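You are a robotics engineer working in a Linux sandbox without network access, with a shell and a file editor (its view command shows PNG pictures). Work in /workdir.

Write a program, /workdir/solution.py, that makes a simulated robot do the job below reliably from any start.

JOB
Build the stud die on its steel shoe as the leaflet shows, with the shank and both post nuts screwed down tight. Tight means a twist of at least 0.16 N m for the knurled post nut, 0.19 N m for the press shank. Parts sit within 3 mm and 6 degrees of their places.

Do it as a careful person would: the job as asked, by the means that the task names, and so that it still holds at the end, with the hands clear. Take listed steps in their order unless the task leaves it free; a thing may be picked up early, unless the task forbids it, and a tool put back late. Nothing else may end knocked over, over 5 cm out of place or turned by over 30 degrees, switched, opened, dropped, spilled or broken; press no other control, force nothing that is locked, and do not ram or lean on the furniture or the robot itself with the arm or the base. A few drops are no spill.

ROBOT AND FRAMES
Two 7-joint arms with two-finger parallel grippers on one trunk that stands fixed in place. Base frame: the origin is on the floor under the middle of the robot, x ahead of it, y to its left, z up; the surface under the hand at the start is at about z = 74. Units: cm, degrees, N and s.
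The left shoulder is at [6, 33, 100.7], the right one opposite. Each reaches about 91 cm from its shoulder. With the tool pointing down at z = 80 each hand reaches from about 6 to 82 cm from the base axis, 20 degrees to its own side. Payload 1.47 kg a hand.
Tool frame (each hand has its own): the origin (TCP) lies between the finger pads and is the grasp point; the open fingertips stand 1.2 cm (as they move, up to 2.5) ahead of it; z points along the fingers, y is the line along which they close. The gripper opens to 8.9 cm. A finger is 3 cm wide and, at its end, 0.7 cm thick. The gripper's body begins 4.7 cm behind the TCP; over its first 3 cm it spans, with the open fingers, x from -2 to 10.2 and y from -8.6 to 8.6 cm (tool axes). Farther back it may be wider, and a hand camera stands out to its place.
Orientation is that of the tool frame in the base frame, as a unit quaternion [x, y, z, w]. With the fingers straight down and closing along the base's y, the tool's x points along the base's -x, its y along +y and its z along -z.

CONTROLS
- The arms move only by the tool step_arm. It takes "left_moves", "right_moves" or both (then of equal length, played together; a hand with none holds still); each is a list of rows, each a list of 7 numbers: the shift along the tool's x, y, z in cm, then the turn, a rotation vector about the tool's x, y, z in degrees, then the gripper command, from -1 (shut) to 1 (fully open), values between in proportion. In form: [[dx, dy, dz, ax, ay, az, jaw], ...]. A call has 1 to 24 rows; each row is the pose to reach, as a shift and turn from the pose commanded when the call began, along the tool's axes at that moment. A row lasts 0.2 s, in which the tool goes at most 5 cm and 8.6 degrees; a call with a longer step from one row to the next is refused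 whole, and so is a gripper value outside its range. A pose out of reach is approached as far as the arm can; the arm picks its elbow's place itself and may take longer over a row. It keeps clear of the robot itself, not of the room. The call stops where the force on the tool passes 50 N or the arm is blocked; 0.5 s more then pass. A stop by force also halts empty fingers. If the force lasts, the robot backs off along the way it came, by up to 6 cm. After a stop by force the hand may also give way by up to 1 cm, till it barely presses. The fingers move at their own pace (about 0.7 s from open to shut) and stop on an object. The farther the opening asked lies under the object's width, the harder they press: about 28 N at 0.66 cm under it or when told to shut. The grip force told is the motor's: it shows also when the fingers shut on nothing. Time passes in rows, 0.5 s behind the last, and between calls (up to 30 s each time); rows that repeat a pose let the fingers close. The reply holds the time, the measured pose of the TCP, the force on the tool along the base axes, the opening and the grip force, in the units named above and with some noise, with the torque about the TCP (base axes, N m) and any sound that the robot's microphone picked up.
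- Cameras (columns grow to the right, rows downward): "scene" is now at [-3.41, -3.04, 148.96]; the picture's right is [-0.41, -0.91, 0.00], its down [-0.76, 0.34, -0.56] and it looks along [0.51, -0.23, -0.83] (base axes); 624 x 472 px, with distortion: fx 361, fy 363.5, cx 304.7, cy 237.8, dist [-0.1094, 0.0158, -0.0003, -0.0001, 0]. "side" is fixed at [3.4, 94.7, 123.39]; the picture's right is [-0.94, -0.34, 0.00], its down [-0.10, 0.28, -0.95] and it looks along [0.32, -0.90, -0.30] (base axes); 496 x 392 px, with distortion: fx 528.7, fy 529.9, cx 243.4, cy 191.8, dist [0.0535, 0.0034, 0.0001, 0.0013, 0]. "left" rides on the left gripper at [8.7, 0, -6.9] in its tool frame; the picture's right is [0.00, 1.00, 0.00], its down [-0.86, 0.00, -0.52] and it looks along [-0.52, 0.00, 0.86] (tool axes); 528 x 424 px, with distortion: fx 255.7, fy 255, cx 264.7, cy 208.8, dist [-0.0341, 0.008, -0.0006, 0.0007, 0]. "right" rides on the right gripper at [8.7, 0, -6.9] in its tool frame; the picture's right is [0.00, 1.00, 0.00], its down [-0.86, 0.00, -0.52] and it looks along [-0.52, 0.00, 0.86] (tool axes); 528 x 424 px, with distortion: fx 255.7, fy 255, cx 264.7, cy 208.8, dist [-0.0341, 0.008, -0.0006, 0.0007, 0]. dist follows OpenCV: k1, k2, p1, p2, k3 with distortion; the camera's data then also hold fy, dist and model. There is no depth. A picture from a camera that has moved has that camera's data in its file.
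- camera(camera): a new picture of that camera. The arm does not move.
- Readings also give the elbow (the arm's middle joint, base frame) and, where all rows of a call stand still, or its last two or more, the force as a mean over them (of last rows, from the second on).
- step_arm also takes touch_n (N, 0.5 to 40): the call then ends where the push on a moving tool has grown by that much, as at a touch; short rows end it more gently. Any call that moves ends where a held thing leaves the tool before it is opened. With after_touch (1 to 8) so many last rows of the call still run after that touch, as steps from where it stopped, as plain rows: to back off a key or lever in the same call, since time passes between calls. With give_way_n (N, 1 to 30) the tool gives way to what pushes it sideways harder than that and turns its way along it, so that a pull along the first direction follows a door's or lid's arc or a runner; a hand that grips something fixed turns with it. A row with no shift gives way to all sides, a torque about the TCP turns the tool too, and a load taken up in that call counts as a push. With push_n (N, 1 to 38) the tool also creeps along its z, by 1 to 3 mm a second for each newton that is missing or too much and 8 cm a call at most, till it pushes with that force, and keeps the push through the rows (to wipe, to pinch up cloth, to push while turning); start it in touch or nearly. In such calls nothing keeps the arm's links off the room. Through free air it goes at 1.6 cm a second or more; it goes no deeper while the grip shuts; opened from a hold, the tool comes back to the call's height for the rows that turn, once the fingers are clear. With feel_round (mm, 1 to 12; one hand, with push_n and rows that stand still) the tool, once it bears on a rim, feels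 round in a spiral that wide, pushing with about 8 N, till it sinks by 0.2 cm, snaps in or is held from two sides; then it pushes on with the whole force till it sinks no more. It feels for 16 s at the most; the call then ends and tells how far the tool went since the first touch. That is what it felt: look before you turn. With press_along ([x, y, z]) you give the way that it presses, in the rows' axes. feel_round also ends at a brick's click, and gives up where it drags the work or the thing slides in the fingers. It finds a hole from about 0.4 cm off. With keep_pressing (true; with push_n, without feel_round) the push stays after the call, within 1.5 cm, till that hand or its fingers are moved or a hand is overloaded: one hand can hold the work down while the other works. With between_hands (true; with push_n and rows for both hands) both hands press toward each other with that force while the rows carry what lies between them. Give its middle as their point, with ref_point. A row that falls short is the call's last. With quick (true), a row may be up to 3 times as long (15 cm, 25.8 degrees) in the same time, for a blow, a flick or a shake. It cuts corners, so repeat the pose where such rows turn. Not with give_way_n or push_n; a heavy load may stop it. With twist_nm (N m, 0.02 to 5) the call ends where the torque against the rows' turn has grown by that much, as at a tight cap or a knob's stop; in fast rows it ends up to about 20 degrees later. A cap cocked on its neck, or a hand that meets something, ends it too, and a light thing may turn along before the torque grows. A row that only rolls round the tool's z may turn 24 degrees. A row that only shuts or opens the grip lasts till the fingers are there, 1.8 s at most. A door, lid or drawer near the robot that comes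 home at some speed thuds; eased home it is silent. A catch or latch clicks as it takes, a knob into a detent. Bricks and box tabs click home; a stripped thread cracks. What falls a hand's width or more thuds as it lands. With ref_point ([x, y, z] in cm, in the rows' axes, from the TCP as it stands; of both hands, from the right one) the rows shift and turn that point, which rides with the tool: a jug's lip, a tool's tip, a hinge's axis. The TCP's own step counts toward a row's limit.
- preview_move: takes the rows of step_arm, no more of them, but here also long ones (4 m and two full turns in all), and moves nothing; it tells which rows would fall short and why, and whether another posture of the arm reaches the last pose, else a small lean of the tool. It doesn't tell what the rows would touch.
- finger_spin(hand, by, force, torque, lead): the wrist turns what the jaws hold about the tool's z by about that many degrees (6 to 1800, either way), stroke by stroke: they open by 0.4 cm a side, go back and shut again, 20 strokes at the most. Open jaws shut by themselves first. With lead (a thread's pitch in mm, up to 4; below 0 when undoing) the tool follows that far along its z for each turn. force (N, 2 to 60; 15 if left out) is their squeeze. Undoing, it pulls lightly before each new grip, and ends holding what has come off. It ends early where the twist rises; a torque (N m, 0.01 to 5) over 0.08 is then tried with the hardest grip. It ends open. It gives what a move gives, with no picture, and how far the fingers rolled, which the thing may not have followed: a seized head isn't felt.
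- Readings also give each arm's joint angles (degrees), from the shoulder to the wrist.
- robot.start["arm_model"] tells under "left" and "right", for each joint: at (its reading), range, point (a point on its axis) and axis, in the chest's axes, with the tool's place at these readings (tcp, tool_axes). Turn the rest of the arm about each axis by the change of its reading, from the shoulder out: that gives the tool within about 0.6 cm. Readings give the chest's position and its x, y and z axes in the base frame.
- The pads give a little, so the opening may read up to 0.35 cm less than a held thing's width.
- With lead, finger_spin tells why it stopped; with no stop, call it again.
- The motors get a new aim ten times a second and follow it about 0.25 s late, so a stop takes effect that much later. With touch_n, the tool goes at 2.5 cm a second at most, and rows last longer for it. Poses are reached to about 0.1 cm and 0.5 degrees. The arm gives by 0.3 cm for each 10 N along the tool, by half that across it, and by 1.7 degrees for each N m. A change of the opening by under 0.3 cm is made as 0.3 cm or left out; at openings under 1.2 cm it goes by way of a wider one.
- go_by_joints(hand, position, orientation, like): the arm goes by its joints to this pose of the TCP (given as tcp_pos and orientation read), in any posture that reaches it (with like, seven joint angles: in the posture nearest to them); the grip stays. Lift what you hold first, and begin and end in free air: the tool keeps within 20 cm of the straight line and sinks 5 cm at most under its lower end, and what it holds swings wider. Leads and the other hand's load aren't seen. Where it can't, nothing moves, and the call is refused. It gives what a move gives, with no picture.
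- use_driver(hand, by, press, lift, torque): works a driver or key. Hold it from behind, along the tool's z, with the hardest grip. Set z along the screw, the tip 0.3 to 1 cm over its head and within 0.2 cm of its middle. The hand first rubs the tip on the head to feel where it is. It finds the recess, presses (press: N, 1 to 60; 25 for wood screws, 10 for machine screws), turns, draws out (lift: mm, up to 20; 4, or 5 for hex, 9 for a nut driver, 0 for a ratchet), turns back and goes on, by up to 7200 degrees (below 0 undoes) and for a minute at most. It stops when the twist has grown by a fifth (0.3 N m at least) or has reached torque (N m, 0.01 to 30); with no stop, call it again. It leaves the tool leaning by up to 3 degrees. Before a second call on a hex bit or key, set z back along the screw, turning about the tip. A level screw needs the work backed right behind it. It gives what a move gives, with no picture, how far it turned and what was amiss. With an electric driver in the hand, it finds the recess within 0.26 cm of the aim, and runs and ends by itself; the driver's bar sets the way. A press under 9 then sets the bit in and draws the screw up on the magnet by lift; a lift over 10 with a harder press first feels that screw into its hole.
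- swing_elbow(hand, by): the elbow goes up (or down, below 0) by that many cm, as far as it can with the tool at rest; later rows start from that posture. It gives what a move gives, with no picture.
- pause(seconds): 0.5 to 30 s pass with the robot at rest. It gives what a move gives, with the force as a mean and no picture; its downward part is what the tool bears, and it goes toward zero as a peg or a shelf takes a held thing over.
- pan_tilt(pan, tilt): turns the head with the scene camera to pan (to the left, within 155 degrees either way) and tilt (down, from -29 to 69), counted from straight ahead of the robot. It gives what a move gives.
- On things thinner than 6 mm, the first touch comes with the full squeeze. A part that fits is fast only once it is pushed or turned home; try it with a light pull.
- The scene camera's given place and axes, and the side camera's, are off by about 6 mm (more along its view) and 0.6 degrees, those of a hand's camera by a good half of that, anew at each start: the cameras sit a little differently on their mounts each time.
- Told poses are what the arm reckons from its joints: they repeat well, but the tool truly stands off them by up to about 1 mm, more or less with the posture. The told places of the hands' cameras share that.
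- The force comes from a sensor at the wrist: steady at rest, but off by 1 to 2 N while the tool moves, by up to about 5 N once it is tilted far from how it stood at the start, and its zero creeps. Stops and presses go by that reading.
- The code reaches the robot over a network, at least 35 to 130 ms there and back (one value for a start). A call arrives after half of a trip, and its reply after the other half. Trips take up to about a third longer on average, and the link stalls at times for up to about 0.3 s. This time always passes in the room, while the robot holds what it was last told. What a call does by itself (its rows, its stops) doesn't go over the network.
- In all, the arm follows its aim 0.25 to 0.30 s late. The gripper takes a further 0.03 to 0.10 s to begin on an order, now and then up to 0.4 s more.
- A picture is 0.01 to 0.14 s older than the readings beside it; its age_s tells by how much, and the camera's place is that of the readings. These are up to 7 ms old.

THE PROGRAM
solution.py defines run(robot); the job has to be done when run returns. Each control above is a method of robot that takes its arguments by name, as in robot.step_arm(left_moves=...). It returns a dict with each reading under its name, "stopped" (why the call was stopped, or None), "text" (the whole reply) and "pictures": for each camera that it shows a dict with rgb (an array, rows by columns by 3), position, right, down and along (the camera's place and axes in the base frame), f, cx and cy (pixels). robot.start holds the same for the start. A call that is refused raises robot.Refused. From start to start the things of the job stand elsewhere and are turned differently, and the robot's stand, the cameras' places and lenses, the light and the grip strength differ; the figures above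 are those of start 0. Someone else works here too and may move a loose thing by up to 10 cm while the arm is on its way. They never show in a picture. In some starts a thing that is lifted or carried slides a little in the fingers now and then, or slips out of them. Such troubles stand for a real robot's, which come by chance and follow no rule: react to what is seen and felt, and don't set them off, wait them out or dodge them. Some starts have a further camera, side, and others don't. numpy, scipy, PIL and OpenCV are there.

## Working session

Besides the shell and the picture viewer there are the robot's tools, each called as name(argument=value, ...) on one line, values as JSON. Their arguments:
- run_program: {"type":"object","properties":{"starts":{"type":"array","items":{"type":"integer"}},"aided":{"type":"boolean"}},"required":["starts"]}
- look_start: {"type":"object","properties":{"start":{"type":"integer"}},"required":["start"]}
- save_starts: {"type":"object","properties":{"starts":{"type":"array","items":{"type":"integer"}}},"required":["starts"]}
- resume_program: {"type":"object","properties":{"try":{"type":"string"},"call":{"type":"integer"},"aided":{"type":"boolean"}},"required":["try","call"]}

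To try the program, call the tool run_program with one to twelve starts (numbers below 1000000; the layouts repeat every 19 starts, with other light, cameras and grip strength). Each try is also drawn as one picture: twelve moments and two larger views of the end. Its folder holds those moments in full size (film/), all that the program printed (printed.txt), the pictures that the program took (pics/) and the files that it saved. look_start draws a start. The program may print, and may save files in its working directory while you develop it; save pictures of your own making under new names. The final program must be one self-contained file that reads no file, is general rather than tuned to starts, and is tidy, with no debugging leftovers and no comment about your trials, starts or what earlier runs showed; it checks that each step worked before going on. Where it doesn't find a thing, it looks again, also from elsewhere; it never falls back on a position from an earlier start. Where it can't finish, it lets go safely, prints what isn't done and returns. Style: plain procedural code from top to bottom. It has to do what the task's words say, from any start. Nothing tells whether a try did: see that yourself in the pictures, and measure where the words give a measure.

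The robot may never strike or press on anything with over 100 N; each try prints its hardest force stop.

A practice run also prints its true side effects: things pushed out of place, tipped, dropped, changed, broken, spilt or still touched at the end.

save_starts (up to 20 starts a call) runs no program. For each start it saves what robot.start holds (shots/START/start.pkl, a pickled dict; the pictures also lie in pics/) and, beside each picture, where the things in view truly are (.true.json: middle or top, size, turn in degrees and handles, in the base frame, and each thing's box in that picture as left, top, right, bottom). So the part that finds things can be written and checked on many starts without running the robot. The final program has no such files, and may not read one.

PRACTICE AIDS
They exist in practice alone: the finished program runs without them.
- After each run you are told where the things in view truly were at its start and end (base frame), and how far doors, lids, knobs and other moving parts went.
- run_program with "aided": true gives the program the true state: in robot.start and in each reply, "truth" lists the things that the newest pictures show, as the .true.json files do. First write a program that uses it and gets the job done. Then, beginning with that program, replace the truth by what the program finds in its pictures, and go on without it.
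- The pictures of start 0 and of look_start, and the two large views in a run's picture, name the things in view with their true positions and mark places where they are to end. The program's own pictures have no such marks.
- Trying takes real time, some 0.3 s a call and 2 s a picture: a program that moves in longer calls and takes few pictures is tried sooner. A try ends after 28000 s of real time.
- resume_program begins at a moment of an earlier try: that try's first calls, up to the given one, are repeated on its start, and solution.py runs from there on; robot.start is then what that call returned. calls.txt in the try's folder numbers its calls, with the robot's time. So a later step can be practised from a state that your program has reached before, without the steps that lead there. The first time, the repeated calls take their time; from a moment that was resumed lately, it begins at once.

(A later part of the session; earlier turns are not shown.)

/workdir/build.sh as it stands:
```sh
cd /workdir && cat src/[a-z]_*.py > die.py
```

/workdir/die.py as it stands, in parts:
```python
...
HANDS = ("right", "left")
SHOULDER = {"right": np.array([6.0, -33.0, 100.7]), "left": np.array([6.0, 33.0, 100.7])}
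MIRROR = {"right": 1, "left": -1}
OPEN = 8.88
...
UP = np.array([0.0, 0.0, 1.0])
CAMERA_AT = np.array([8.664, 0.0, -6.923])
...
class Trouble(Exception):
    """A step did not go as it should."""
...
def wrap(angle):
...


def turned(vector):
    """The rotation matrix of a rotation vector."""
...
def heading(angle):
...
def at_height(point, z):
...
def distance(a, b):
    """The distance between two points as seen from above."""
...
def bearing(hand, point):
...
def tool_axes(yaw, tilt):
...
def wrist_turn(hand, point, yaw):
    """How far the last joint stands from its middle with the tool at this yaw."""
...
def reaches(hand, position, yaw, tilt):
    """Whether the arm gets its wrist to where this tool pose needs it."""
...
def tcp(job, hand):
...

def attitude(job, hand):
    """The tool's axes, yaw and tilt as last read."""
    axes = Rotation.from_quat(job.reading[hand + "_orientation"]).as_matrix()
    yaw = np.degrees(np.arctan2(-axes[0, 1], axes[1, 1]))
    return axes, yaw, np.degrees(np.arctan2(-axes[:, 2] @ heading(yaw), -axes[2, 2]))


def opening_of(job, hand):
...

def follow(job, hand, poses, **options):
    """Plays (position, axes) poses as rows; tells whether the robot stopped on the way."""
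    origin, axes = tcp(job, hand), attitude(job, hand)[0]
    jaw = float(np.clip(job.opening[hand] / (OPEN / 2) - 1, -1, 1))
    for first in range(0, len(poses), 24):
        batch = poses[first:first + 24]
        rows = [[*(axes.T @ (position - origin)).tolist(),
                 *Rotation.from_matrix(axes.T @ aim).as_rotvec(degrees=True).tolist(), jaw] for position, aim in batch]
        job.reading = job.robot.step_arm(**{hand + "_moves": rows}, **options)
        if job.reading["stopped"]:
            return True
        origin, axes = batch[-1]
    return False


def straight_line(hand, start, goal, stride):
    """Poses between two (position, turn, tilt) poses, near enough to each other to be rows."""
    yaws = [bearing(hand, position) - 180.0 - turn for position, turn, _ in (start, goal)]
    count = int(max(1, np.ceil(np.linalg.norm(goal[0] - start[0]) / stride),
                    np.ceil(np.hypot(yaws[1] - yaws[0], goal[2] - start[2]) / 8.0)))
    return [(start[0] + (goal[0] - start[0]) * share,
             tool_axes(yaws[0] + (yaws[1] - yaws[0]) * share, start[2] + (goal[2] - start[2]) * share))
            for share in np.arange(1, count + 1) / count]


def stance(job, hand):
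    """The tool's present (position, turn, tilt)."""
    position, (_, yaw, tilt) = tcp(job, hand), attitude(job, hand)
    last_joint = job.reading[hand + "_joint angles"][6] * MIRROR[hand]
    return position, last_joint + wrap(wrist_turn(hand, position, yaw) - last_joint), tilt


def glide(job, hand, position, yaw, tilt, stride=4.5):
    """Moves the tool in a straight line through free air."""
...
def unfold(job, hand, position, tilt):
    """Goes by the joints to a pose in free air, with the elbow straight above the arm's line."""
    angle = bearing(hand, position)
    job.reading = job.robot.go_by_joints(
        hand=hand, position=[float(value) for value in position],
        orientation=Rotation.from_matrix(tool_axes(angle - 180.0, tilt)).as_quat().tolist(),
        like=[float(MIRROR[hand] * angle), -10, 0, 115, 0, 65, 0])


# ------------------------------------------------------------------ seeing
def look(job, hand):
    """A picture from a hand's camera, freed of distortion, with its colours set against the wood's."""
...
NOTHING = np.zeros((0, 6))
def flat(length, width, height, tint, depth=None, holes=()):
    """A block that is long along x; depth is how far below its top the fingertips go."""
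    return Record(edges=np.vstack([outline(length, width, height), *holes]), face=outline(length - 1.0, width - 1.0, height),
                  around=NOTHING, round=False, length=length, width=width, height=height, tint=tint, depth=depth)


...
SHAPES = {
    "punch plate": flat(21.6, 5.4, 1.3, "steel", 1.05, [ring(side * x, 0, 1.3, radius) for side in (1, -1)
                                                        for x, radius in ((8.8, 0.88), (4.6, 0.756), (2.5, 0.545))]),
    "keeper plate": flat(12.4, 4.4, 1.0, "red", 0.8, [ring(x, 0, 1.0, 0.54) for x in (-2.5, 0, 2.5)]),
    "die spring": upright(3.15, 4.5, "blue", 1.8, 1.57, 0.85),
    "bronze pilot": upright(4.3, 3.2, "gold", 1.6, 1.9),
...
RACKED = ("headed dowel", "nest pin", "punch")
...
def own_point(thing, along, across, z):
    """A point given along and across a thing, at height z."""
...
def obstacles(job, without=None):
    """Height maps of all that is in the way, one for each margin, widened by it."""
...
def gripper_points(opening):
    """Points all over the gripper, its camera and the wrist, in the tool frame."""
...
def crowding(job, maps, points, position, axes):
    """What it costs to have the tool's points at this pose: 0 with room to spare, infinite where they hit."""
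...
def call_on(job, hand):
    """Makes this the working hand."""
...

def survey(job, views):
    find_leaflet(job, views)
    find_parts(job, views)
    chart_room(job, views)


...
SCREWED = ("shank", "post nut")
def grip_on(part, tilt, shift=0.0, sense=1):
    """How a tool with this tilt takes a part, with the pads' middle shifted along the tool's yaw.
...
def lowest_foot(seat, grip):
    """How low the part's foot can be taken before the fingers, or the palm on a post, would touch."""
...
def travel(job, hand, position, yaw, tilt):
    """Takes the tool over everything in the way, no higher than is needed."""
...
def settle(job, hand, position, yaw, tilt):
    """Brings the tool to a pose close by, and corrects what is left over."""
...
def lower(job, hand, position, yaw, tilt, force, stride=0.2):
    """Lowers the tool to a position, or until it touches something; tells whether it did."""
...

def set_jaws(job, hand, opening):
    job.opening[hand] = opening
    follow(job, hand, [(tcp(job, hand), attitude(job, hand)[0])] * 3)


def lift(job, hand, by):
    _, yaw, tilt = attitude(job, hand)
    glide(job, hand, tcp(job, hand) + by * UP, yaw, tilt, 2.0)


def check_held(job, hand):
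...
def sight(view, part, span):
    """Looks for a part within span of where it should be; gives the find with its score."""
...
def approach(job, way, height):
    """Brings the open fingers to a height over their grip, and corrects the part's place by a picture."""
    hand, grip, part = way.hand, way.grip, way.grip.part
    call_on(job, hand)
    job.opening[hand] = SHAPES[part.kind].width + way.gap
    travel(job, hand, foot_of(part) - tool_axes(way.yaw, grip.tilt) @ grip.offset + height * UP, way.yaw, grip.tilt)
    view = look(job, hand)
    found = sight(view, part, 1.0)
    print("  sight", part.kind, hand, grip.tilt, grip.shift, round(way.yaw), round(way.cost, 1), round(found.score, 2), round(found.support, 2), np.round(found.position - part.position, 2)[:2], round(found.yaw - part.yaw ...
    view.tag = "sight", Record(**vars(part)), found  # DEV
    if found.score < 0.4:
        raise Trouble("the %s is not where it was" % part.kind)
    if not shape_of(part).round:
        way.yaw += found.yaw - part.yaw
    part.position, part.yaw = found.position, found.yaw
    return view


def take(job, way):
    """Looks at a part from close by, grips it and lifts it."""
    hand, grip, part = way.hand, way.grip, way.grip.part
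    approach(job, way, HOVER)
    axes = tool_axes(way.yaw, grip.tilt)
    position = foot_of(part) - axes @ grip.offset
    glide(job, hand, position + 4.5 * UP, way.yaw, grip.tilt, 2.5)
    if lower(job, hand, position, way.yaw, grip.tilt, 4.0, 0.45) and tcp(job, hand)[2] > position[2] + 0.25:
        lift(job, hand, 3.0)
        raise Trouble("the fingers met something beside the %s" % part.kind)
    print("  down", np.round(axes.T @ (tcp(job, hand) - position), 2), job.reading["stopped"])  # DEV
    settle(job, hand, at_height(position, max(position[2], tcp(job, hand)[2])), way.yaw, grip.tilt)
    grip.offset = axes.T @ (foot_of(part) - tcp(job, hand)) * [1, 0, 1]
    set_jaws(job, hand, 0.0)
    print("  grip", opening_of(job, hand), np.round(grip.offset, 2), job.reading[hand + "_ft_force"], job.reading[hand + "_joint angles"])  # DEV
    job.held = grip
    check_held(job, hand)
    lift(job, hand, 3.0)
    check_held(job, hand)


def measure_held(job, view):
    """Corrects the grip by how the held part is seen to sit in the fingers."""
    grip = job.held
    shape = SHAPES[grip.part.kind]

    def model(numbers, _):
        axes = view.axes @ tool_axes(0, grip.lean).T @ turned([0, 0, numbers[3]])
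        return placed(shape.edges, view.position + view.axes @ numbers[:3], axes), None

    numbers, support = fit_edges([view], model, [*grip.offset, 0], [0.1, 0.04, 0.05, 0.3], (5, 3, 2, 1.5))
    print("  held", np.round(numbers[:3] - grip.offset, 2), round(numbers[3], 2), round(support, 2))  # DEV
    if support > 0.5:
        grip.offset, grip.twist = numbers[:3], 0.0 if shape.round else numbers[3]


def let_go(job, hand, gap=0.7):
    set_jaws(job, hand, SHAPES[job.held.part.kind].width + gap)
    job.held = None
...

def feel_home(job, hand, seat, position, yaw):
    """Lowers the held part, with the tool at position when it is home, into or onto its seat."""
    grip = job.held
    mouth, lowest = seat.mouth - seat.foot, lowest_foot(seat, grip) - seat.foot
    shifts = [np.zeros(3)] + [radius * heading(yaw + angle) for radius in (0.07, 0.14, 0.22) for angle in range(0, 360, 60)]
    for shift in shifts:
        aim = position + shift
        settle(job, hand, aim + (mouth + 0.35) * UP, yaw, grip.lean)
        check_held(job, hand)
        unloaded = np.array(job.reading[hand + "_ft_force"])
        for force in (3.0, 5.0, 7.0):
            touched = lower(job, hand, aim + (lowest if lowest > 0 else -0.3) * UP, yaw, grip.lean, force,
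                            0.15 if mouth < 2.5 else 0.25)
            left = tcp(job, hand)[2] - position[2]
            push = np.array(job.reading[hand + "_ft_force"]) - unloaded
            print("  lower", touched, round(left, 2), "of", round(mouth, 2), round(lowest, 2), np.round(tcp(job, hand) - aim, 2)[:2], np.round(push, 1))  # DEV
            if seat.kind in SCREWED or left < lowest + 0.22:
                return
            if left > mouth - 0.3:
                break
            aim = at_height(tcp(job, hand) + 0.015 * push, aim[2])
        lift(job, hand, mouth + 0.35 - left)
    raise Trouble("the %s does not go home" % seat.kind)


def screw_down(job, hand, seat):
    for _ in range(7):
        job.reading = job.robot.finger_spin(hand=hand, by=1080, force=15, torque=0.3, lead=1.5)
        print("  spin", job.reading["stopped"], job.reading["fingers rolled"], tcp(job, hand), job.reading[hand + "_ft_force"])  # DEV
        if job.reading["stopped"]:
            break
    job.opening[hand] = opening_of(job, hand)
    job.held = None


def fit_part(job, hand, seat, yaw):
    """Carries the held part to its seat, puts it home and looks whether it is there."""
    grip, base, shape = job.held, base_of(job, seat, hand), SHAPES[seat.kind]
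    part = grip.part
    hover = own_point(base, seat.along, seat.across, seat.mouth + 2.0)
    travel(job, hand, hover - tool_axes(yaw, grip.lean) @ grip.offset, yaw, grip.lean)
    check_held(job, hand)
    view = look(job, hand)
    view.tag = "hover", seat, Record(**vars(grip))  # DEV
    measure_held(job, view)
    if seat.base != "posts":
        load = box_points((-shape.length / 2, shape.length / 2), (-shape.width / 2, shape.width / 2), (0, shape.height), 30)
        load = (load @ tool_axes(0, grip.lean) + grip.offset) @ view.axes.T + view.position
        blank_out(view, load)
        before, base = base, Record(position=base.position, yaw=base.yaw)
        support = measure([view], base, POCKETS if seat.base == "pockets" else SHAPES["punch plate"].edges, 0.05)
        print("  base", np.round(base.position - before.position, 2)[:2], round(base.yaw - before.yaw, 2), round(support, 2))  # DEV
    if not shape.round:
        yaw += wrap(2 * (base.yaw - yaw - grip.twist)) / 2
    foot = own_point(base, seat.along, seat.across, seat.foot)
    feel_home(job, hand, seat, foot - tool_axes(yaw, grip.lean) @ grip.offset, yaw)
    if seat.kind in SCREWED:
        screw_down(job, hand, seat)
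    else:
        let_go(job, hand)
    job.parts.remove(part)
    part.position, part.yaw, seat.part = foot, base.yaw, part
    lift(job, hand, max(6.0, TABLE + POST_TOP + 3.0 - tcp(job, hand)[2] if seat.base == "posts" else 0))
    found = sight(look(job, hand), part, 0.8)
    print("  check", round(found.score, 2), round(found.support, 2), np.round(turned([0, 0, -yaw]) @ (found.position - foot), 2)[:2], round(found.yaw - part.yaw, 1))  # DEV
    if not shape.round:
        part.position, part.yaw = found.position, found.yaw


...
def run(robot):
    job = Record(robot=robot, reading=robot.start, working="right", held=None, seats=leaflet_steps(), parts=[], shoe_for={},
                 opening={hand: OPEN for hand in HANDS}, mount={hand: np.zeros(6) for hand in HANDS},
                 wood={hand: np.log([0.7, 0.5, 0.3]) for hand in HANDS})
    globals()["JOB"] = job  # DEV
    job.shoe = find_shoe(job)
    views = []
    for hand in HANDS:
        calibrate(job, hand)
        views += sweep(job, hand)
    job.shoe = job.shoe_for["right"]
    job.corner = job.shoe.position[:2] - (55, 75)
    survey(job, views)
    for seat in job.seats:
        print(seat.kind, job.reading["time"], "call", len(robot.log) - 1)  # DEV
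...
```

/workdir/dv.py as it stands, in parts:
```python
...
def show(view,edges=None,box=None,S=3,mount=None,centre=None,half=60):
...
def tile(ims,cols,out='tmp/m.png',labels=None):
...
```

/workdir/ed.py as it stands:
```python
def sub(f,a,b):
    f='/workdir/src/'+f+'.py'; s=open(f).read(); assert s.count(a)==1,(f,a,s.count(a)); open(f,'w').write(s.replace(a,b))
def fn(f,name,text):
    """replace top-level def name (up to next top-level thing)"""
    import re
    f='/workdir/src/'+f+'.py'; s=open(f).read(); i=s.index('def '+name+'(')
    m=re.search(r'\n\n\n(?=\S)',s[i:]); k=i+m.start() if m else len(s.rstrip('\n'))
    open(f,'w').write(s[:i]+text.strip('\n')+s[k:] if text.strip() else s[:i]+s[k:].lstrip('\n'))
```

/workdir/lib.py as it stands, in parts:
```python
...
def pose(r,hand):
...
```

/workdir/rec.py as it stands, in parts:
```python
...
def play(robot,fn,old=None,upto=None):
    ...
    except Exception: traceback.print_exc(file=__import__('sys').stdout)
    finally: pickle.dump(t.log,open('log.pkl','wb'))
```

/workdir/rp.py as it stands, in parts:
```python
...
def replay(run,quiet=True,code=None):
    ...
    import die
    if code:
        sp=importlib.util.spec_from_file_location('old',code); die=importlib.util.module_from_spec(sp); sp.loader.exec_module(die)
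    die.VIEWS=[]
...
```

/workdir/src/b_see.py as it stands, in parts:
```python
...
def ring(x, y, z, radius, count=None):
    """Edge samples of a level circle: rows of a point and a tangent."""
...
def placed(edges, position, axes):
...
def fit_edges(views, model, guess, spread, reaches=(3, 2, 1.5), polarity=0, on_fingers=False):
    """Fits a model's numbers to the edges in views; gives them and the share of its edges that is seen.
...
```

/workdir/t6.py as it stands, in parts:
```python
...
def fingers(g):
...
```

View /workdir/tmp/m.png

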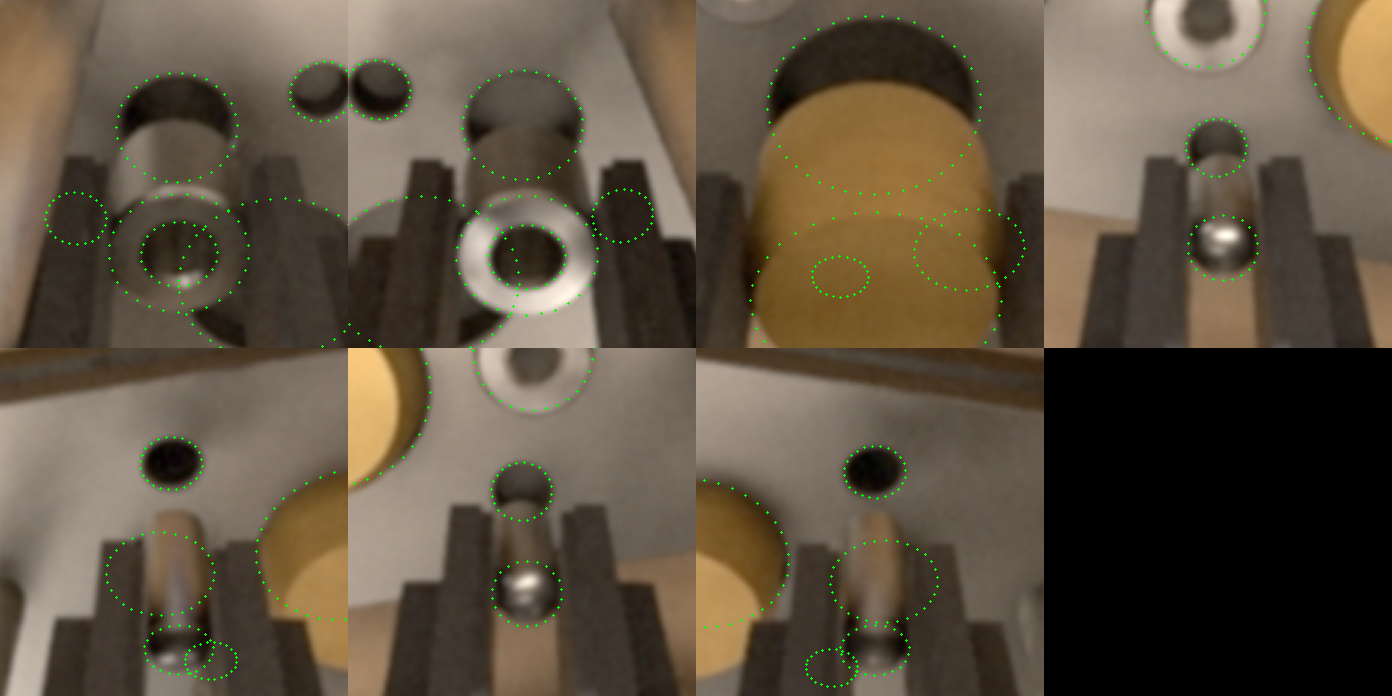

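```bash
cd /workdir && python3 -c "
import json;d=json.load(open('shots/0/pics/000_scene.true.json'));print([k for k in d]);
for t in d['things'][:16]:
  if t['name'] in('nest pin','punch','headed dowel','anvil'): print({k:v for k,v in t.items() if k!='box'})" | cut -c1-260 | head -12
python3 - <<'EOF'
from dv import *
V=pickle.load(open('tmp/v014.pkl','rb'))
ims=[]
for v in V:
    t=getattr(v,'tag',None)
    if t and t[0]=='sight':
        p=t[2]; sh=SHAPES[t[1].kind]
        ims.append(show(v,placed(sh.edges,p.position,np.eye(3)),centre=p.position+UP*2,half=43,S=4))
tile(ims,4)
EOF
```

```text
['time_s', 'things']
{'name': 'nest pin', 'centre': [52.0, 7.0, 76.0], 'size': [1.2, 1.2, 3.4], 'yaw': -90.0, 'tilt': 0, 'foot_top_z': [74.3, 77.7]}
{'name': 'nest pin', 'centre': [52.0, 3.0, 76.0], 'size': [1.2, 1.2, 3.4], 'yaw': -90.0, 'tilt': 0, 'foot_top_z': [74.3, 77.7]}
{'name': 'nest pin', 'centre': [52.0, -1.0, 76.0], 'size': [1.2, 1.2, 3.4], 'yaw': -90.0, 'tilt': 0, 'foot_top_z': [74.3, 77.7]}
{'name': 'nest pin', 'centre': [52.0, -5.0, 76.0], 'size': [1.2, 1.2, 3.4], 'yaw': -90.0, 'tilt': 0, 'foot_top_z': [74.3, 77.7]}
{'name': 'anvil', 'centre': [34.2, -7.3, 75.3], 'size': [2.4, 2.3, 2.6], 'yaw': 154.0, 'tilt': 0, 'foot_top_z': [74.0, 76.6]}
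{'name': 'punch', 'centre': [56.0, 7.0, 76.7], 'size': [2.2, 2.2, 4.9], 'yaw': -90.0, 'tilt': 0, 'foot_top_z': [74.3, 79.2]}
{'name': 'headed dowel', 'centre': [56.0, -1.0, 76.4], 'size': [1.6, 1.6, 4.2], 'yaw': -90.0, 'tilt': 0, 'foot_top_z': [74.3, 78.5]}
{'name': 'anvil', 'centre': [40.4, 15.2, 75.3], 'size': [2.4, 2.3, 2.6], 'yaw': 163.0, 'tilt': 0, 'foot_top_z': [74.0, 76.6]}
{'name': 'punch', 'centre': [56.0, 3.0, 76.7], 'size': [2.2, 2.2, 4.9], 'yaw': -90.0, 'tilt': 0, 'foot_top_z': [74.3, 79.2]}
```

View /workdir/tmp/m.png

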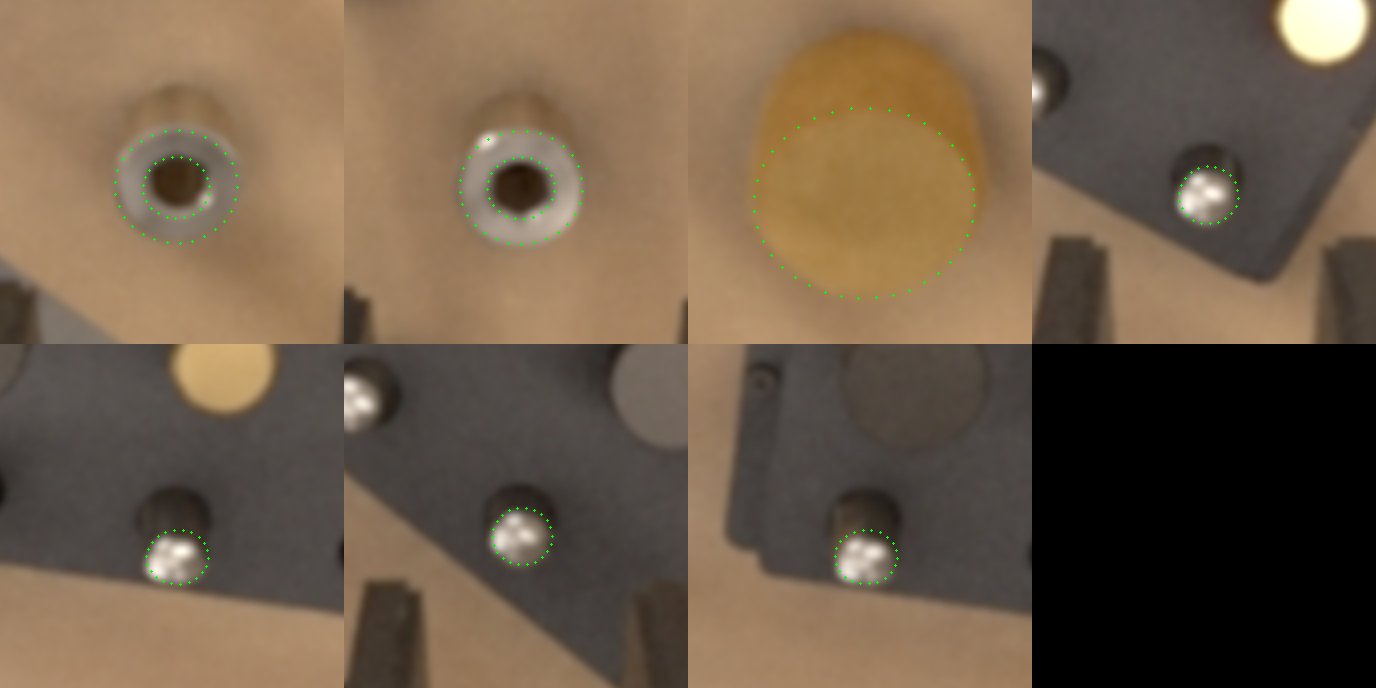

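```bash
cd /workdir && cp die.py tmp/die014.py && python3 - <<'EOF'
from ed import *
fn('a_base','attitude','''
def read_pose(job, hand):
    return tcp(job, hand), Rotation.from_quat(job.reading[hand + "_orientation"]).as_matrix()


def attitude(axes):
    """The yaw and tilt of a tool's axes."""
    yaw = np.degrees(np.arctan2(-axes[0, 1], axes[1, 1]))
    return yaw, np.degrees(np.arctan2(-axes[:, 2] @ heading(yaw), -axes[2, 2]))
''')
fn('a_base','follow','''
def follow(job, hand, poses, **options):
    """Plays (position, axes) poses as rows; tells whether the robot stopped on the way.

    Rows count from the pose last commanded, which is reckoned in job.aim and drawn toward the readings.
    """
    jaw = float(np.clip(job.opening[hand] / (OPEN / 2) - 1, -1, 1))
    for first in range(0, len(poses), 24):
        batch, (origin, axes) = poses[first:first + 24], job.aim[hand]
        rows = [[*(axes.T @ (position - origin)).tolist(),
                 *Rotation.from_matrix(axes.T @ aim).as_rotvec(degrees=True).tolist(), jaw] for position, aim in batch]
        job.reading = job.robot.step_arm(**{hand + "_moves": rows}, **options)
        job.aim[hand] = batch[-1]
        if job.reading["stopped"]:
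            position, axes = min(batch, key=lambda pose: np.linalg.norm(pose[0] - tcp(job, hand)))
            job.aim[hand] = at_height(position, tcp(job, hand)[2]), axes
            break
    (position, axes), (seen_position, seen_axes) = job.aim[hand], read_pose(job, hand)
    shift, turn = seen_position - position, Rotation.from_matrix(axes.T @ seen_axes).as_rotvec(degrees=True)
    if np.linalg.norm(shift) > 0.3 or np.linalg.norm(turn) > 1.2:
        job.aim[hand] = seen_position, seen_axes
    elif "touch_n" not in options:
        job.aim[hand] = position + 0.35 * shift, axes @ turned(0.25 * turn)
    globals().setdefault("ERR", []).append([*shift, *turn, len(poses), bool(job.reading["stopped"])])  # DEV
    return bool(job.reading["stopped"])
''')
fn('a_base','stance','''
def stance(job, hand):
    """The tool's present (position, turn, tilt)."""
    position, (yaw, tilt) = job.aim[hand][0], attitude(job.aim[hand][1])
    last_joint = job.reading[hand + "_joint angles"][6] * MIRROR[hand]
    return position, last_joint + wrap(wrist_turn(hand, position, yaw) - last_joint), tilt
''')
sub('a_base','''        like=[float(MIRROR[hand] * angle), -10, 0, 115, 0, 65, 0])
''','''        like=[float(MIRROR[hand] * angle), -10, 0, 115, 0, 65, 0])
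    job.aim[hand] = read_pose(job, hand)
''')
fn('e_handle','settle','')
fn('e_handle','set_jaws','''
def set_jaws(job, hand, opening):
    job.opening[hand] = opening
    follow(job, hand, [job.aim[hand]] * 3)
''')
fn('e_handle','lift','''
def lift(job, hand, by):
    position, axes = job.aim[hand]
    glide(job, hand, position + by * UP, *attitude(axes), 2.0)
''')
sub('e_handle','''    settle(job, hand, at_height(position, max(position[2], tcp(job, hand)[2])), way.yaw, grip.tilt)
''','')
sub('e_handle','''    job.opening[hand] = opening_of(job, hand)
    job.held = None''','''    job.opening[hand], job.aim[hand] = opening_of(job, hand), read_pose(job, hand)
    job.held = None''')
sub('e_handle','''    globals()["JOB"] = job  # DEV
''','''    job.aim = {hand: read_pose(job, hand) for hand in HANDS}
    globals()["JOB"] = job  # DEV
    np.set_printoptions(suppress=True, linewidth=200)  # DEV
''')
sub('e_handle','''    survey(job, views)
''','''    survey(job, views)
    if "HOOK" in globals(): return HOOK(job)  # DEV
''')
EOF
sh build.sh; cat > solution.py <<'EOF'
import sys; sys.path.insert(0,'/workdir')
import rec, die, pickle, numpy as np
from die import *
def hook(job):
    out={}
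    for kind in SHAPES:
        if kind=='shank': continue
        p=min((p for p in job.parts if p.kind==kind),key=lambda p:abs(distance(p.position,SHOULDER['right'])-45))
        call_on(job,'right'); job.opening['right']=5.5; maps=obstacles(job,p); vs=[]
        for turn,tilt,h in ((135,0,3.5),(45,0,3.5),(0,20,5),(-45,0,3.5),(-135,0,3.5)):
            g=grip_on(p,tilt); yaw=bearing('right',p.position)-180-turn; ax=tool_axes(yaw,tilt)
            for hh in (h,h+2,h+4,h+7,h+10):
                pos=p.position-ax@g.offset+hh*UP
                if crowding(job,maps,gripper_points(5.5),pos,ax)<1 and reaches('right',pos,yaw,tilt):
                    travel(job,'right',pos,yaw,tilt); vs.append(look(job,'right')); break
        out[kind]=(p,vs)
    pickle.dump(out,open('models.pkl','wb'))
    E=np.array(die.ERR); print(np.abs(E[:,:6]).mean(0).round(3),np.abs(E[:,:6]).max(0).round(2))
die.HOOK=hook
def run(robot): rec.play(robot, die.run)
EOF
```

```text
(no output)
```

run_program(starts=[11])

```text
start 11: the program ran to its end; ended at 317 s after 146 calls; force stops 0; side effects: none; picture: runs/017_start11/film.png
truly, at the start (base frame, cm): bronze pilot middle [47.7, 2.5, 75.6], turned -153.0 degrees; nest pin middle [42.0, 32.0, 76.0], turned -90.0 degrees; nest pin middle [42.0, 28.0, 76.0], turned -90.0 degrees; nest pin middle [42.0, 24.0, 76.0], turned -90.0 degrees; nest pin middle [42.0, 20.0, 76.0], turned -90.0 degrees; punch plate middle [28.2, 0.3, 76.1], turned -98.0 degrees; keeper plate middle [44.8, -25.6, 74.5], turned 42.0 degrees; anvil middle [37.3, 18.5, 75.3], turned 61.0 degrees; stop collar middle [24.7, 15.6, 75.3], turned -112.0 degrees; die spring middle [50.1, -4.8, 76.2], turned -98.0 degrees; punch middle [46.0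, 32.0, 76.7], turned -90.0 degrees; headed dowel middle [46.0, 24.0, 76.4], turned -90.0 degrees; anvil middle [53.5, 16.4, 75.3], turned -119.0 degrees; stop collar middle [27.2, 25.6, 75.3], turned 62.0 degrees; die spring middle [49.0, -9.9, 76.2], turned 177.0 degrees; punch middle [46.0, 28.0, 76.7], turned -90.0 degrees
truly, at the end (base frame, cm): bronze pilot middle [47.7, 2.5, 75.6], turned -153.0 degrees; nest pin middle [42.0, 32.0, 76.0], turned -90.0 degrees; nest pin middle [42.0, 28.0, 76.0], turned -90.0 degrees; nest pin middle [42.0, 24.0, 76.0], turned -90.0 degrees; nest pin middle [42.0, 20.0, 76.0], turned -90.0 degrees; punch plate middle [28.2, 0.3, 76.1], turned -98.0 degrees; keeper plate middle [44.8, -25.6, 74.5], turned 42.0 degrees; anvil middle [37.3, 18.5, 75.3], turned 61.0 degrees; stop collar middle [24.7, 15.6, 75.3], turned -112.0 degrees; die spring middle [50.1, -4.8, 76.2], turned -98.0 degrees; punch middle [46.0, 32.0, 76.7], turned -90.0 degrees; headed dowel middle [46.0, 24.0, 76.4], turned -90.0 degrees; anvil middle [53.5, 16.4, 75.3], turned -119.0 degrees; stop collar middle [27.2, 25.6, 75.3], turned 62.0 degrees; die spring middle [49.0, -9.9, 76.2], turned 177.0 degrees; punch middle [46.0, 28.0, 76.7], turned -90.0 degrees
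cal right [-0.28  0.04  0.15 -0.64 -0.28  0.45 40.09 -4.92 74.07  0.22 -0.07 89.95] 0.95
cal left [-0.08  0.49  0.15  0.33 -0.   -0.48 40.03 -4.99 74.02  0.12 -0.04 90.11] 0.91
plate [93] plate [82] spring [87, 82, 58] pilot [95, 34] nut [96, 95, 70] collar [90, 87, 46] anvil [93, 90, 60] shank [68, 31] dowel [93, 90, 35] pin [91, 90, 89, 89, 50] punch [79, 77] 
[0.029 0.025 0.032 0.1   0.104 0.105] [0.24 0.08 0.14 0.36 0.32 0.31]
```

```bash
cd /workdir && python3 - <<'EOF'
from dv import *
M=pickle.load(open('runs/017_start11/models.pkl','rb'))
ims=[];lab=[]
for k,(p,vs) in M.items():
    sh=SHAPES[k]
    if not sh.round: continue
    for v in (vs+[vs[0]]*5)[1:4]:
        ims.append(show(v,placed(sh.edges,p.position,np.eye(3))[::2],centre=p.position+UP*sh.height*.6,half=46,S=2.5)); lab.append(k)
tile(ims,6,labels=lab)
EOF
```

```text
(no output)
```

View /workdir/tmp/m.png

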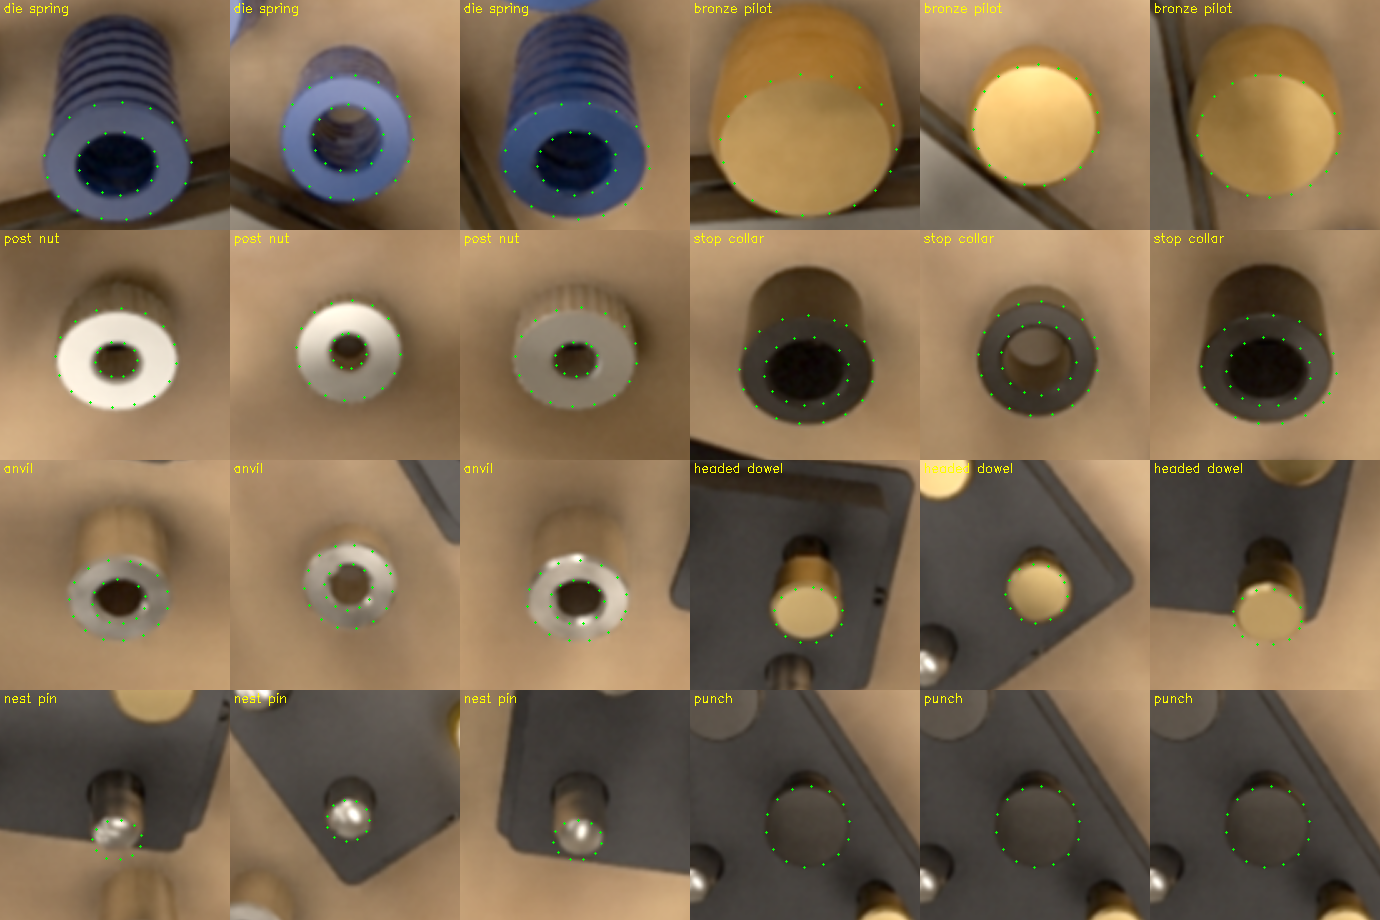

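```bash
cd /workdir && cat > t13.py <<'EOF'
from dv import *
M=pickle.load(open('runs/017_start11/models.pkl','rb'))
R={'die spring':(1.57,.85),'bronze pilot':(1.9,0),'post nut':(1.37,.48),'stop collar':(1.49,.94),'anvil':(1.12,.61),'headed dowel':(.78,0),'nest pin':(.55,0),'punch':(1.08,0)}
for k,(p,vs) in M.items():
    sh=SHAPES[k]; z0=p.position[2]
    if not sh.round:
        def model(n,v): return placed(sh.edges*[n[4],n[5],1,1,1,1],[n[0],n[1],z0+n[2]],turned([0,0,n[3]])),None
        n,s=fit_edges(vs,model,[*p.position[:2],0,p.yaw,1,1],[.2,.2,.2,1,.02,.04],(4,3,2,1.5)); print(k,len(vs),n,round(s,2)); continue
    ro,ri=R[k]
    def model(n,v):
        e=[ring(n[0],n[1],z0+n[2],n[3],30)]
        if ri: e.append(ring(n[0],n[1],z0+n[4],n[5],24))
        if k not in RACKED:
            c=v.position+v.axes@CAMERA_AT; a=np.arctan2(c[1]-p.position[1],c[0]-p.position[0])+np.linspace(-.8,.8,16)
            r=sh.width/2; e.append(np.column_stack([n[0]+r*np.cos(a),n[1]+r*np.sin(a),z0+n[6]+0*a,-np.sin(a),np.cos(a),0*a]))
        return np.vstack(e),None
    h=sh.height-(.4 if k=='nest pin' else 0)
    n,s=fit_edges(vs,model,[*p.position[:2],h,ro,h,ri,.1],[.2,.2,.2,.1,.2,.1,.3],(5,3,2,1.5)); print(k,len(vs),n,round(s,2),'H',sh.height)
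EOF
python3 t13.py
```

```text
punch plate 5 [28.222  0.345  0.07  81.758  0.999  0.988] 0.69
keeper plate 5 [ 44.766 -25.629  -0.049  41.96    0.994   0.991] 0.68
die spring 5 [49.024 -9.881  4.452  1.576  4.456  0.864  0.082] 0.86 H 4.5
bronze pilot 5 [47.732  2.531  3.197  1.849  3.2    0.     0.128] 0.87 H 3.2
post nut 5 [ 50.644 -46.999   1.255   1.35    1.186   0.521   0.057] 0.85 H 1.2
stop collar 5 [24.724 15.644  2.427  1.496  2.5    0.943  0.063] 0.81 H 2.5
anvil 5 [37.316 18.476  2.597  1.099  2.424  0.541  0.05 ] 0.77 H 2.6
headed dowel 5 [46.047 20.026  4.194  0.707  4.2    0.     0.1  ] 0.67 H 4.2
nest pin 5 [42.049 19.985  3.279  0.481  3.     0.     0.1  ] 0.65 H 3.4
punch 1 [46.01  28.01   4.898  1.052  4.9    0.     0.1  ] 0.97 H 4.9
```

```bash
cd /workdir && python3 - <<'EOF'
from ed import *
fn('c_shapes','upright','''
def upright(width, height, tint, depth, rims, foot):
    """A round part that stands on end; rims and foot are the (radius, height) of its top's edges and its lowest edge."""
    outer, inner = rims[0][0], rims[-1][0]
    face = [(outer + inner) / 2] if len(rims) > 1 else [0.3 * outer, 0.55 * outer, 0.8 * outer]
    return Record(edges=np.vstack([ring(0, 0, z, radius) for radius, z in rims]), foot=ring(0, 0, foot[1], foot[0], 96)[34:63],
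                  face=np.vstack([ring(0, 0, height, radius) for radius in face]), around=NOTHING,
                  round=True, length=width, width=width, height=height, tint=tint, depth=depth)
''')
s=open('src/c_shapes.py').read(); i=s.index('    "die spring": upright'); k=s.index('}\n',i)
s=s[:i]+'''    "die spring": upright(3.15, 4.5, "blue", 1.8, [(1.576, 4.46), (0.864, 4.46)], (1.575, 0.08)),
    "bronze pilot": upright(4.3, 3.2, "gold", 1.6, [(1.85, 3.2)], (2.15, 0.13)),
    "post nut": upright(2.75, 1.2, "steel", 1.0, [(1.35, 1.24), (0.52, 1.19)], (1.375, 0.06)),
    "stop collar": upright(3.0, 2.5, "dark", 1.3, [(1.496, 2.44), (0.943, 2.5)], (1.5, 0.06)),
    "anvil": upright(2.4, 2.6, "steel", 1.0, [(1.1, 2.6), (0.54, 2.42)], (1.2, 0.05)),
    "shank": upright(2.5, 4.15, "steel", 1.6, [(1.1, 4.15)], (1.25, 0.05)),
    "headed dowel": upright(1.6, 4.2, "gold", 1.0, [(0.72, 4.2)], (0.5, 0.1)),
    "nest pin": upright(1.2, 3.4, "steel", 1.1, [(0.5, 3.2)], (0.6, 0.1)),
    "punch": upright(2.16, 4.9, "dark", 0.85, [(1.055, 4.9)], (0.7, 0.1)),
'''+s[k:]
open('src/c_shapes.py','w').write(s)
sub('c_shapes','''around=NOTHING, round=False, length=length''','''around=NOTHING, foot=NOTHING, round=False, length=length''')
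fn('e_handle','measure_held','''
def measure_held(job, view):
    """Corrects the grip by how the held part is seen to sit in the fingers."""
    grip = job.held
    shape = SHAPES[grip.part.kind]

    def model(numbers, _):
        axes = view.axes @ tool_axes(0, grip.lean).T @ turned([0, numbers[3], numbers[4]])
        return placed(np.vstack([shape.edges, shape.foot]), view.position + view.axes @ numbers[:3], axes), None

    spread = [0.15, 0.03, 0.03, 1.0, 1e-3] if shape.round else [0.15, 0.04, 0.03, 0.3, 0.3]
    numbers, support = fit_edges([view], model, [*grip.offset, 0, 0], spread, (5, 3, 2, 1.5))
    print("  held", np.round(numbers[:3] - grip.offset, 2), np.round(numbers[3:], 2), round(support, 2))  # DEV
    view.tag = "held", grip.part.kind, model(numbers, 0)[0], model(np.array([*grip.offset, 0, 0]), 0)[0]  # DEV
    if support > 0.4:
        grip.offset, grip.twist = numbers[:3], numbers[4]
''')
fn('e_handle','feel_home','''
def force_on(job, hand):
    """The force on the tool at rest."""
    follow(job, hand, [job.aim[hand]] * 3, touch_n=40)
    return np.array(job.reading[hand + "_mean force"])


def ease_in(job, hand, home, lowest, yaw):
    """Lowers the held part, yielding to the chamfers that it meets; gives how far over home it got.

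    home is the tool's position with the part at home, and lowest how far over that the tool has to stay.
    """
    lean, unloaded, height = job.held.lean, force_on(job, hand), np.inf
    for force in (3.0, 5.0, 6.0, 7.0, 8.0, 8.0, 8.0):
        lower(job, hand, home + (lowest if lowest > 0 else -0.3) * UP, yaw, lean, force, 0.12 if height > 2.0 else 0.25)
        before, height = height, tcp(job, hand)[2] - home[2]
        if height < lowest + 0.15 or job.held.part.kind in SCREWED:
            print("  in", round(height, 2), np.round(tcp(job, hand) - home, 2)[:2])  # DEV
            break
        push = force_on(job, hand) - unloaded
        sideways = np.linalg.norm(push[:2])
        print("  lower", round(height, 2), np.round(tcp(job, hand) - home, 2)[:2], np.round(push, 1))  # DEV
        if before - height < 0.04 and sideways < 0.8:
            break
        if sideways > 0.4:
            home = home + at_height(0.07 * push / sideways, 0)
            follow(job, hand, [(at_height(home, job.aim[hand][0][2]), job.aim[hand][1])] * 2, touch_n=10)
    return height


def feel_home(job, hand, seat, base, yaw):
    """Puts the held part into or onto its seat; where it lands beside it, it is measured anew and tried nearby."""
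    grip = job.held
    foot = own_point(base, seat.along, seat.across, seat.foot)
    mouth, lowest = seat.mouth - seat.foot, lowest_foot(seat, grip) - seat.foot
    for ahead, aside in ((0, 0), (0.2, 0), (-0.2, 0), (0, 0.2), (0, -0.2), (0.4, 0), (-0.4, 0), (0.6, 0), (-0.6, 0)):
        home = foot + ahead * heading(yaw) + aside * heading(yaw + 90) - tool_axes(yaw, grip.lean) @ grip.offset
        glide(job, hand, home + (mouth + 0.5) * UP, yaw, grip.lean, 1.5)
        check_held(job, hand)
        height = ease_in(job, hand, home, lowest, yaw)
        if seat.kind in SCREWED or height < lowest + 0.3:
            return
        lift(job, hand, mouth + 1.5 - height)
        measure_held(job, look(job, hand))
    raise Trouble("the %s does not go home" % seat.kind)
''')
sub('e_handle','''    view.tag = "hover", seat, Record(**vars(grip))  # DEV
''','')
sub('e_handle','''    feel_home(job, hand, seat, foot - tool_axes(yaw, grip.lean) @ grip.offset, yaw)
''','''    feel_home(job, hand, seat, base, yaw)
''')
sub('e_handle','''    found = sight(look(job, hand), part, 0.8)
''','''    view = look(job, hand)
    found = sight(view, part, 0.8)
    view.tag = "check", Record(**vars(part)), found  # DEV
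''')
sub('e_handle','''    part.position, part.yaw, seat.part = foot, base.yaw, part''','''    part.position, part.yaw, seat.part = foot, base.yaw, part''')
EOF
sh build.sh; cat > solution.py <<'EOF'
import sys; sys.path.insert(0,'/workdir')
import rec, die
def run(robot): rec.play(robot, die.run)
EOF
python3 - <<'EOF'
s=open('rec.py').read()
s=s.replace("    finally: pickle.dump(t.log,open('log.pkl','wb'))","    finally: pickle.dump(t.log,open('log.pkl','wb')); open('code.txt','w').write(open('/workdir/die.py').read()); print('\\n'*60+'.'*900)")
s=s.replace("print('\\n'*60+'.'*900)","pass")
open('rec.py','w').write(s)
s=open('rp.py').read()
s=s.replace("    if code:\n        sp=importlib.util.spec_from_file_location('old',code); die=importlib.util.module_from_spec(sp); sp.loader.exec_module(die)","    if not code:\n        import types; die=types.ModuleType('old'); exec(open(d+'/code.txt').read(),die.__dict__)")
open('rp.py','w').write(s)
EOF
```

```text
(no output)
```

run_program(starts=[0])

```text
start 0: the program ran to its end; ended at 1185 s after 374 calls; force stops 0; side effects: none; picture: runs/018_start0/film.png
truly, at the start (base frame, cm): bronze pilot middle [36.5, -0.9, 75.6], turned 69.0 degrees; nest pin middle [52.0, 7.0, 76.0], turned -90.0 degrees; nest pin middle [52.0, 3.0, 76.0], turned -90.0 degrees; nest pin middle [52.0, -1.0, 76.0], turned -90.0 degrees; nest pin middle [52.0, -5.0, 76.0], turned -90.0 degrees; punch plate middle [35.9, -27.3, 76.1], turned -80.0 degrees; keeper plate middle [37.9, -61.1, 74.5], turned -116.0 degrees; anvil middle [34.2, -7.3, 75.3], turned 154.0 degrees; stop collar middle [60.8, -22.7, 75.3], turned -19.0 degrees; die spring middle [53.3, -50.2, 76.2], turned -16.0 degrees; punch middle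 [56.0, 7.0, 76.7], turned -90.0 degrees; headed dowel middle [56.0, -1.0, 76.4], turned -90.0 degrees; anvil middle [40.4, 15.2, 75.3], turned 163.0 degrees; stop collar middle [36.4, 9.3, 75.3], turned -175.0 degrees; die spring middle [59.8, -28.4, 76.2], turned -134.0 degrees; punch middle [56.0, 3.0, 76.7], turned -90.0 degrees
truly, at the end (base frame, cm): bronze pilot middle [50.0, -30.0, 76.9], turned 79.0 degrees; nest pin middle [53.1, -33.8, 77.0], turned -90.0 degrees; nest pin middle [46.9, -33.8, 77.0], turned -139.0 degrees; nest pin middle [53.1, -26.2, 77.0], turned -110.0 degrees; nest pin middle [46.9, -26.2, 77.0], turned -110.0 degrees; punch plate middle [50.0, -29.9, 85.6], turned -90.0 degrees; keeper plate middle [50.0, -29.9, 86.3], turned 90.0 degrees; anvil middle [50.0, -25.4, 76.6], turned 174.0 degrees; stop collar middle [50.0, -38.8, 77.8], turned -84.0 degrees; die spring middle [50.1, -21.2, 81.2], turned 20.0 degrees; punch middle [50.0, -25.3, 83.3], turned -100.0 degrees; headed dowel middle [50.0, -27.4, 85.9], turned -80.0 degrees; anvil middle [50.0, -34.6, 76.6], turned 23.0 degrees; stop collar middle [50.0, -21.2, 77.8], turned 163.0 degrees; die spring middle [50.0, -38.8, 81.2], turned 129.0 degrees; punch middle [50.0, -34.6, 83.3], turned 110.0 degrees
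79] [0.3, -0.2, 0.0] [29.0, 34.9, 4.2, 96.8, -2.8, 48.5, -45.7]
  held [-0.09  0.    0.  ] [-0.84  0.  ] 0.84
  base [ 0.04 -0.13] 0.13 0.41
  in 0.02 [0.01 0.03]
  check 0.82 0.54 [-0.23 -0.03] -90.0
headed dowel 593.6 call 297
  sight headed dowel right 0 0.0 210 0.0 0.94 0.75 [0.09 0.06] -0.0
  down [-0.02  0.04  0.03] None
  grip 1.6 [ 0.02 -0.    5.7 ] [0.5, -0.2, -0.1] [28.6, 31.4, 0.7, 102.8, -0.6, 45.6, -0.2]
  held [-0.18  0.01  0.  ] [-0.94 -0.  ] 0.84
  base [0. 0.] 0.0 0.32
  in 0.02 [ 0.05 -0.02]
  check 0.81 0.54 [-0.01  0.06] -89.8
shank 621.4 call 312
  sight shank right 0 0.0 180 0.0 0.56 1.0 [-0.18 -0.18] -9.0
  end shade 1.05
  sight shank right 50 0.0 171 4.0 0.8 1.0 [0.18 0.06] 1.5
  down [ 0.04 -0.02 -0.01] None
  grip 2.48 [1.25 0.   4.42] [-0.6, -0.9, 0.5] [-38.2, 32.0, 7.6, 115.6, 130.6, 20.6, -151.7]
  stood True [-0.05 -0.05 -0.13]
  sight shank right 0 0.0 160 0.0 0.85 0.69 [-0.03 -0.06] 260.2
  down [-0.01  0.01  0.01] None
  grip 2.48 [ 0.01 -0.    5.06] [0.5, -0.2, -0.1] [5.9, 27.0, -27.4, 116.1, 18.5, 40.9, -12.9]
  held [0.02 0.   0.01] [-0.52 -0.  ] 0.88
  base [ 0.07 -0.06] 0.19 0.42
  in 0.91 [-0.02  0.  ]
  spin None 1050.0 [ 49.94 -30.    92.34] [0.7, -0.4, -0.6]
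  spin None 900.0 [ 49.95 -29.99  91.89] [0.5, -0.6, -0.6]
  spin the twist at the wrist rose to the torque asked for 239.0 [ 49.95 -29.95  91.8 ] [0.6, -0.4, -0.7]
  check 0.8 0.59 [ 0.07 -0.06] -90.0
post nut 824.7 call 340
  sight post nut right 0 0.0 150 0.0 0.95 1.0 [-0.06 -0.05] 0.0
  down [ 0.05  0.01 -0.03] None
  grip 2.8 [-0.05 -0.    2.74] [0.4, -0.2, -0.7] [-15.8, -1.4, -14.5, 158.9, -1.1, 22.6, 0.5]
  held [ 0.02 -0.   -0.01] [0.35 0.  ] 0.66
  in 1.1 [-0.   -0.01]
  spin None 1060.0 [ 49.99 -21.19  90.81] [1.0, -0.4, -0.6]
  spin None 900.0 [ 49.98 -21.18  90.37] [0.6, -0.4, -1.1]
  spin the twist at the wrist rose to the torque asked for 227.0 [ 49.98 -21.2   90.22] [0.8, -0.6, -1.1]
  check 0.84 0.93 [0.09 0.05] -90.0
post nut 1002.3 call 356
  sight post nut right 0 0.0 140 0.0 0.94 1.0 [ 0.1 -0.1] 0.0
  down [0.05 0.03 0.02] None
  grip 2.68 [-0.05 -0.    2.69] [0.7, -0.3, -0.7] [-30.0, 45.1, -16.7, 87.5, 15.5, 49.9, -12.0]
  held [ 0.06 -0.01  0.  ] [ 0.21 -0.  ] 0.79
  in 1.15 [0. 0.]
  spin None 1050.0 [ 49.99 -38.78  90.69] [0.7, -0.9, -1.2]
  spin None 900.0 [ 50.02 -38.75  90.42] [0.5, -0.8, -1.0]
  spin the twist at the wrist rose to the torque asked for 221.0 [ 50.   -38.76  90.34] [0.4, -0.7, -1.0]
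  check 0.85 1.0 [0.06 0.05] -90.0
```

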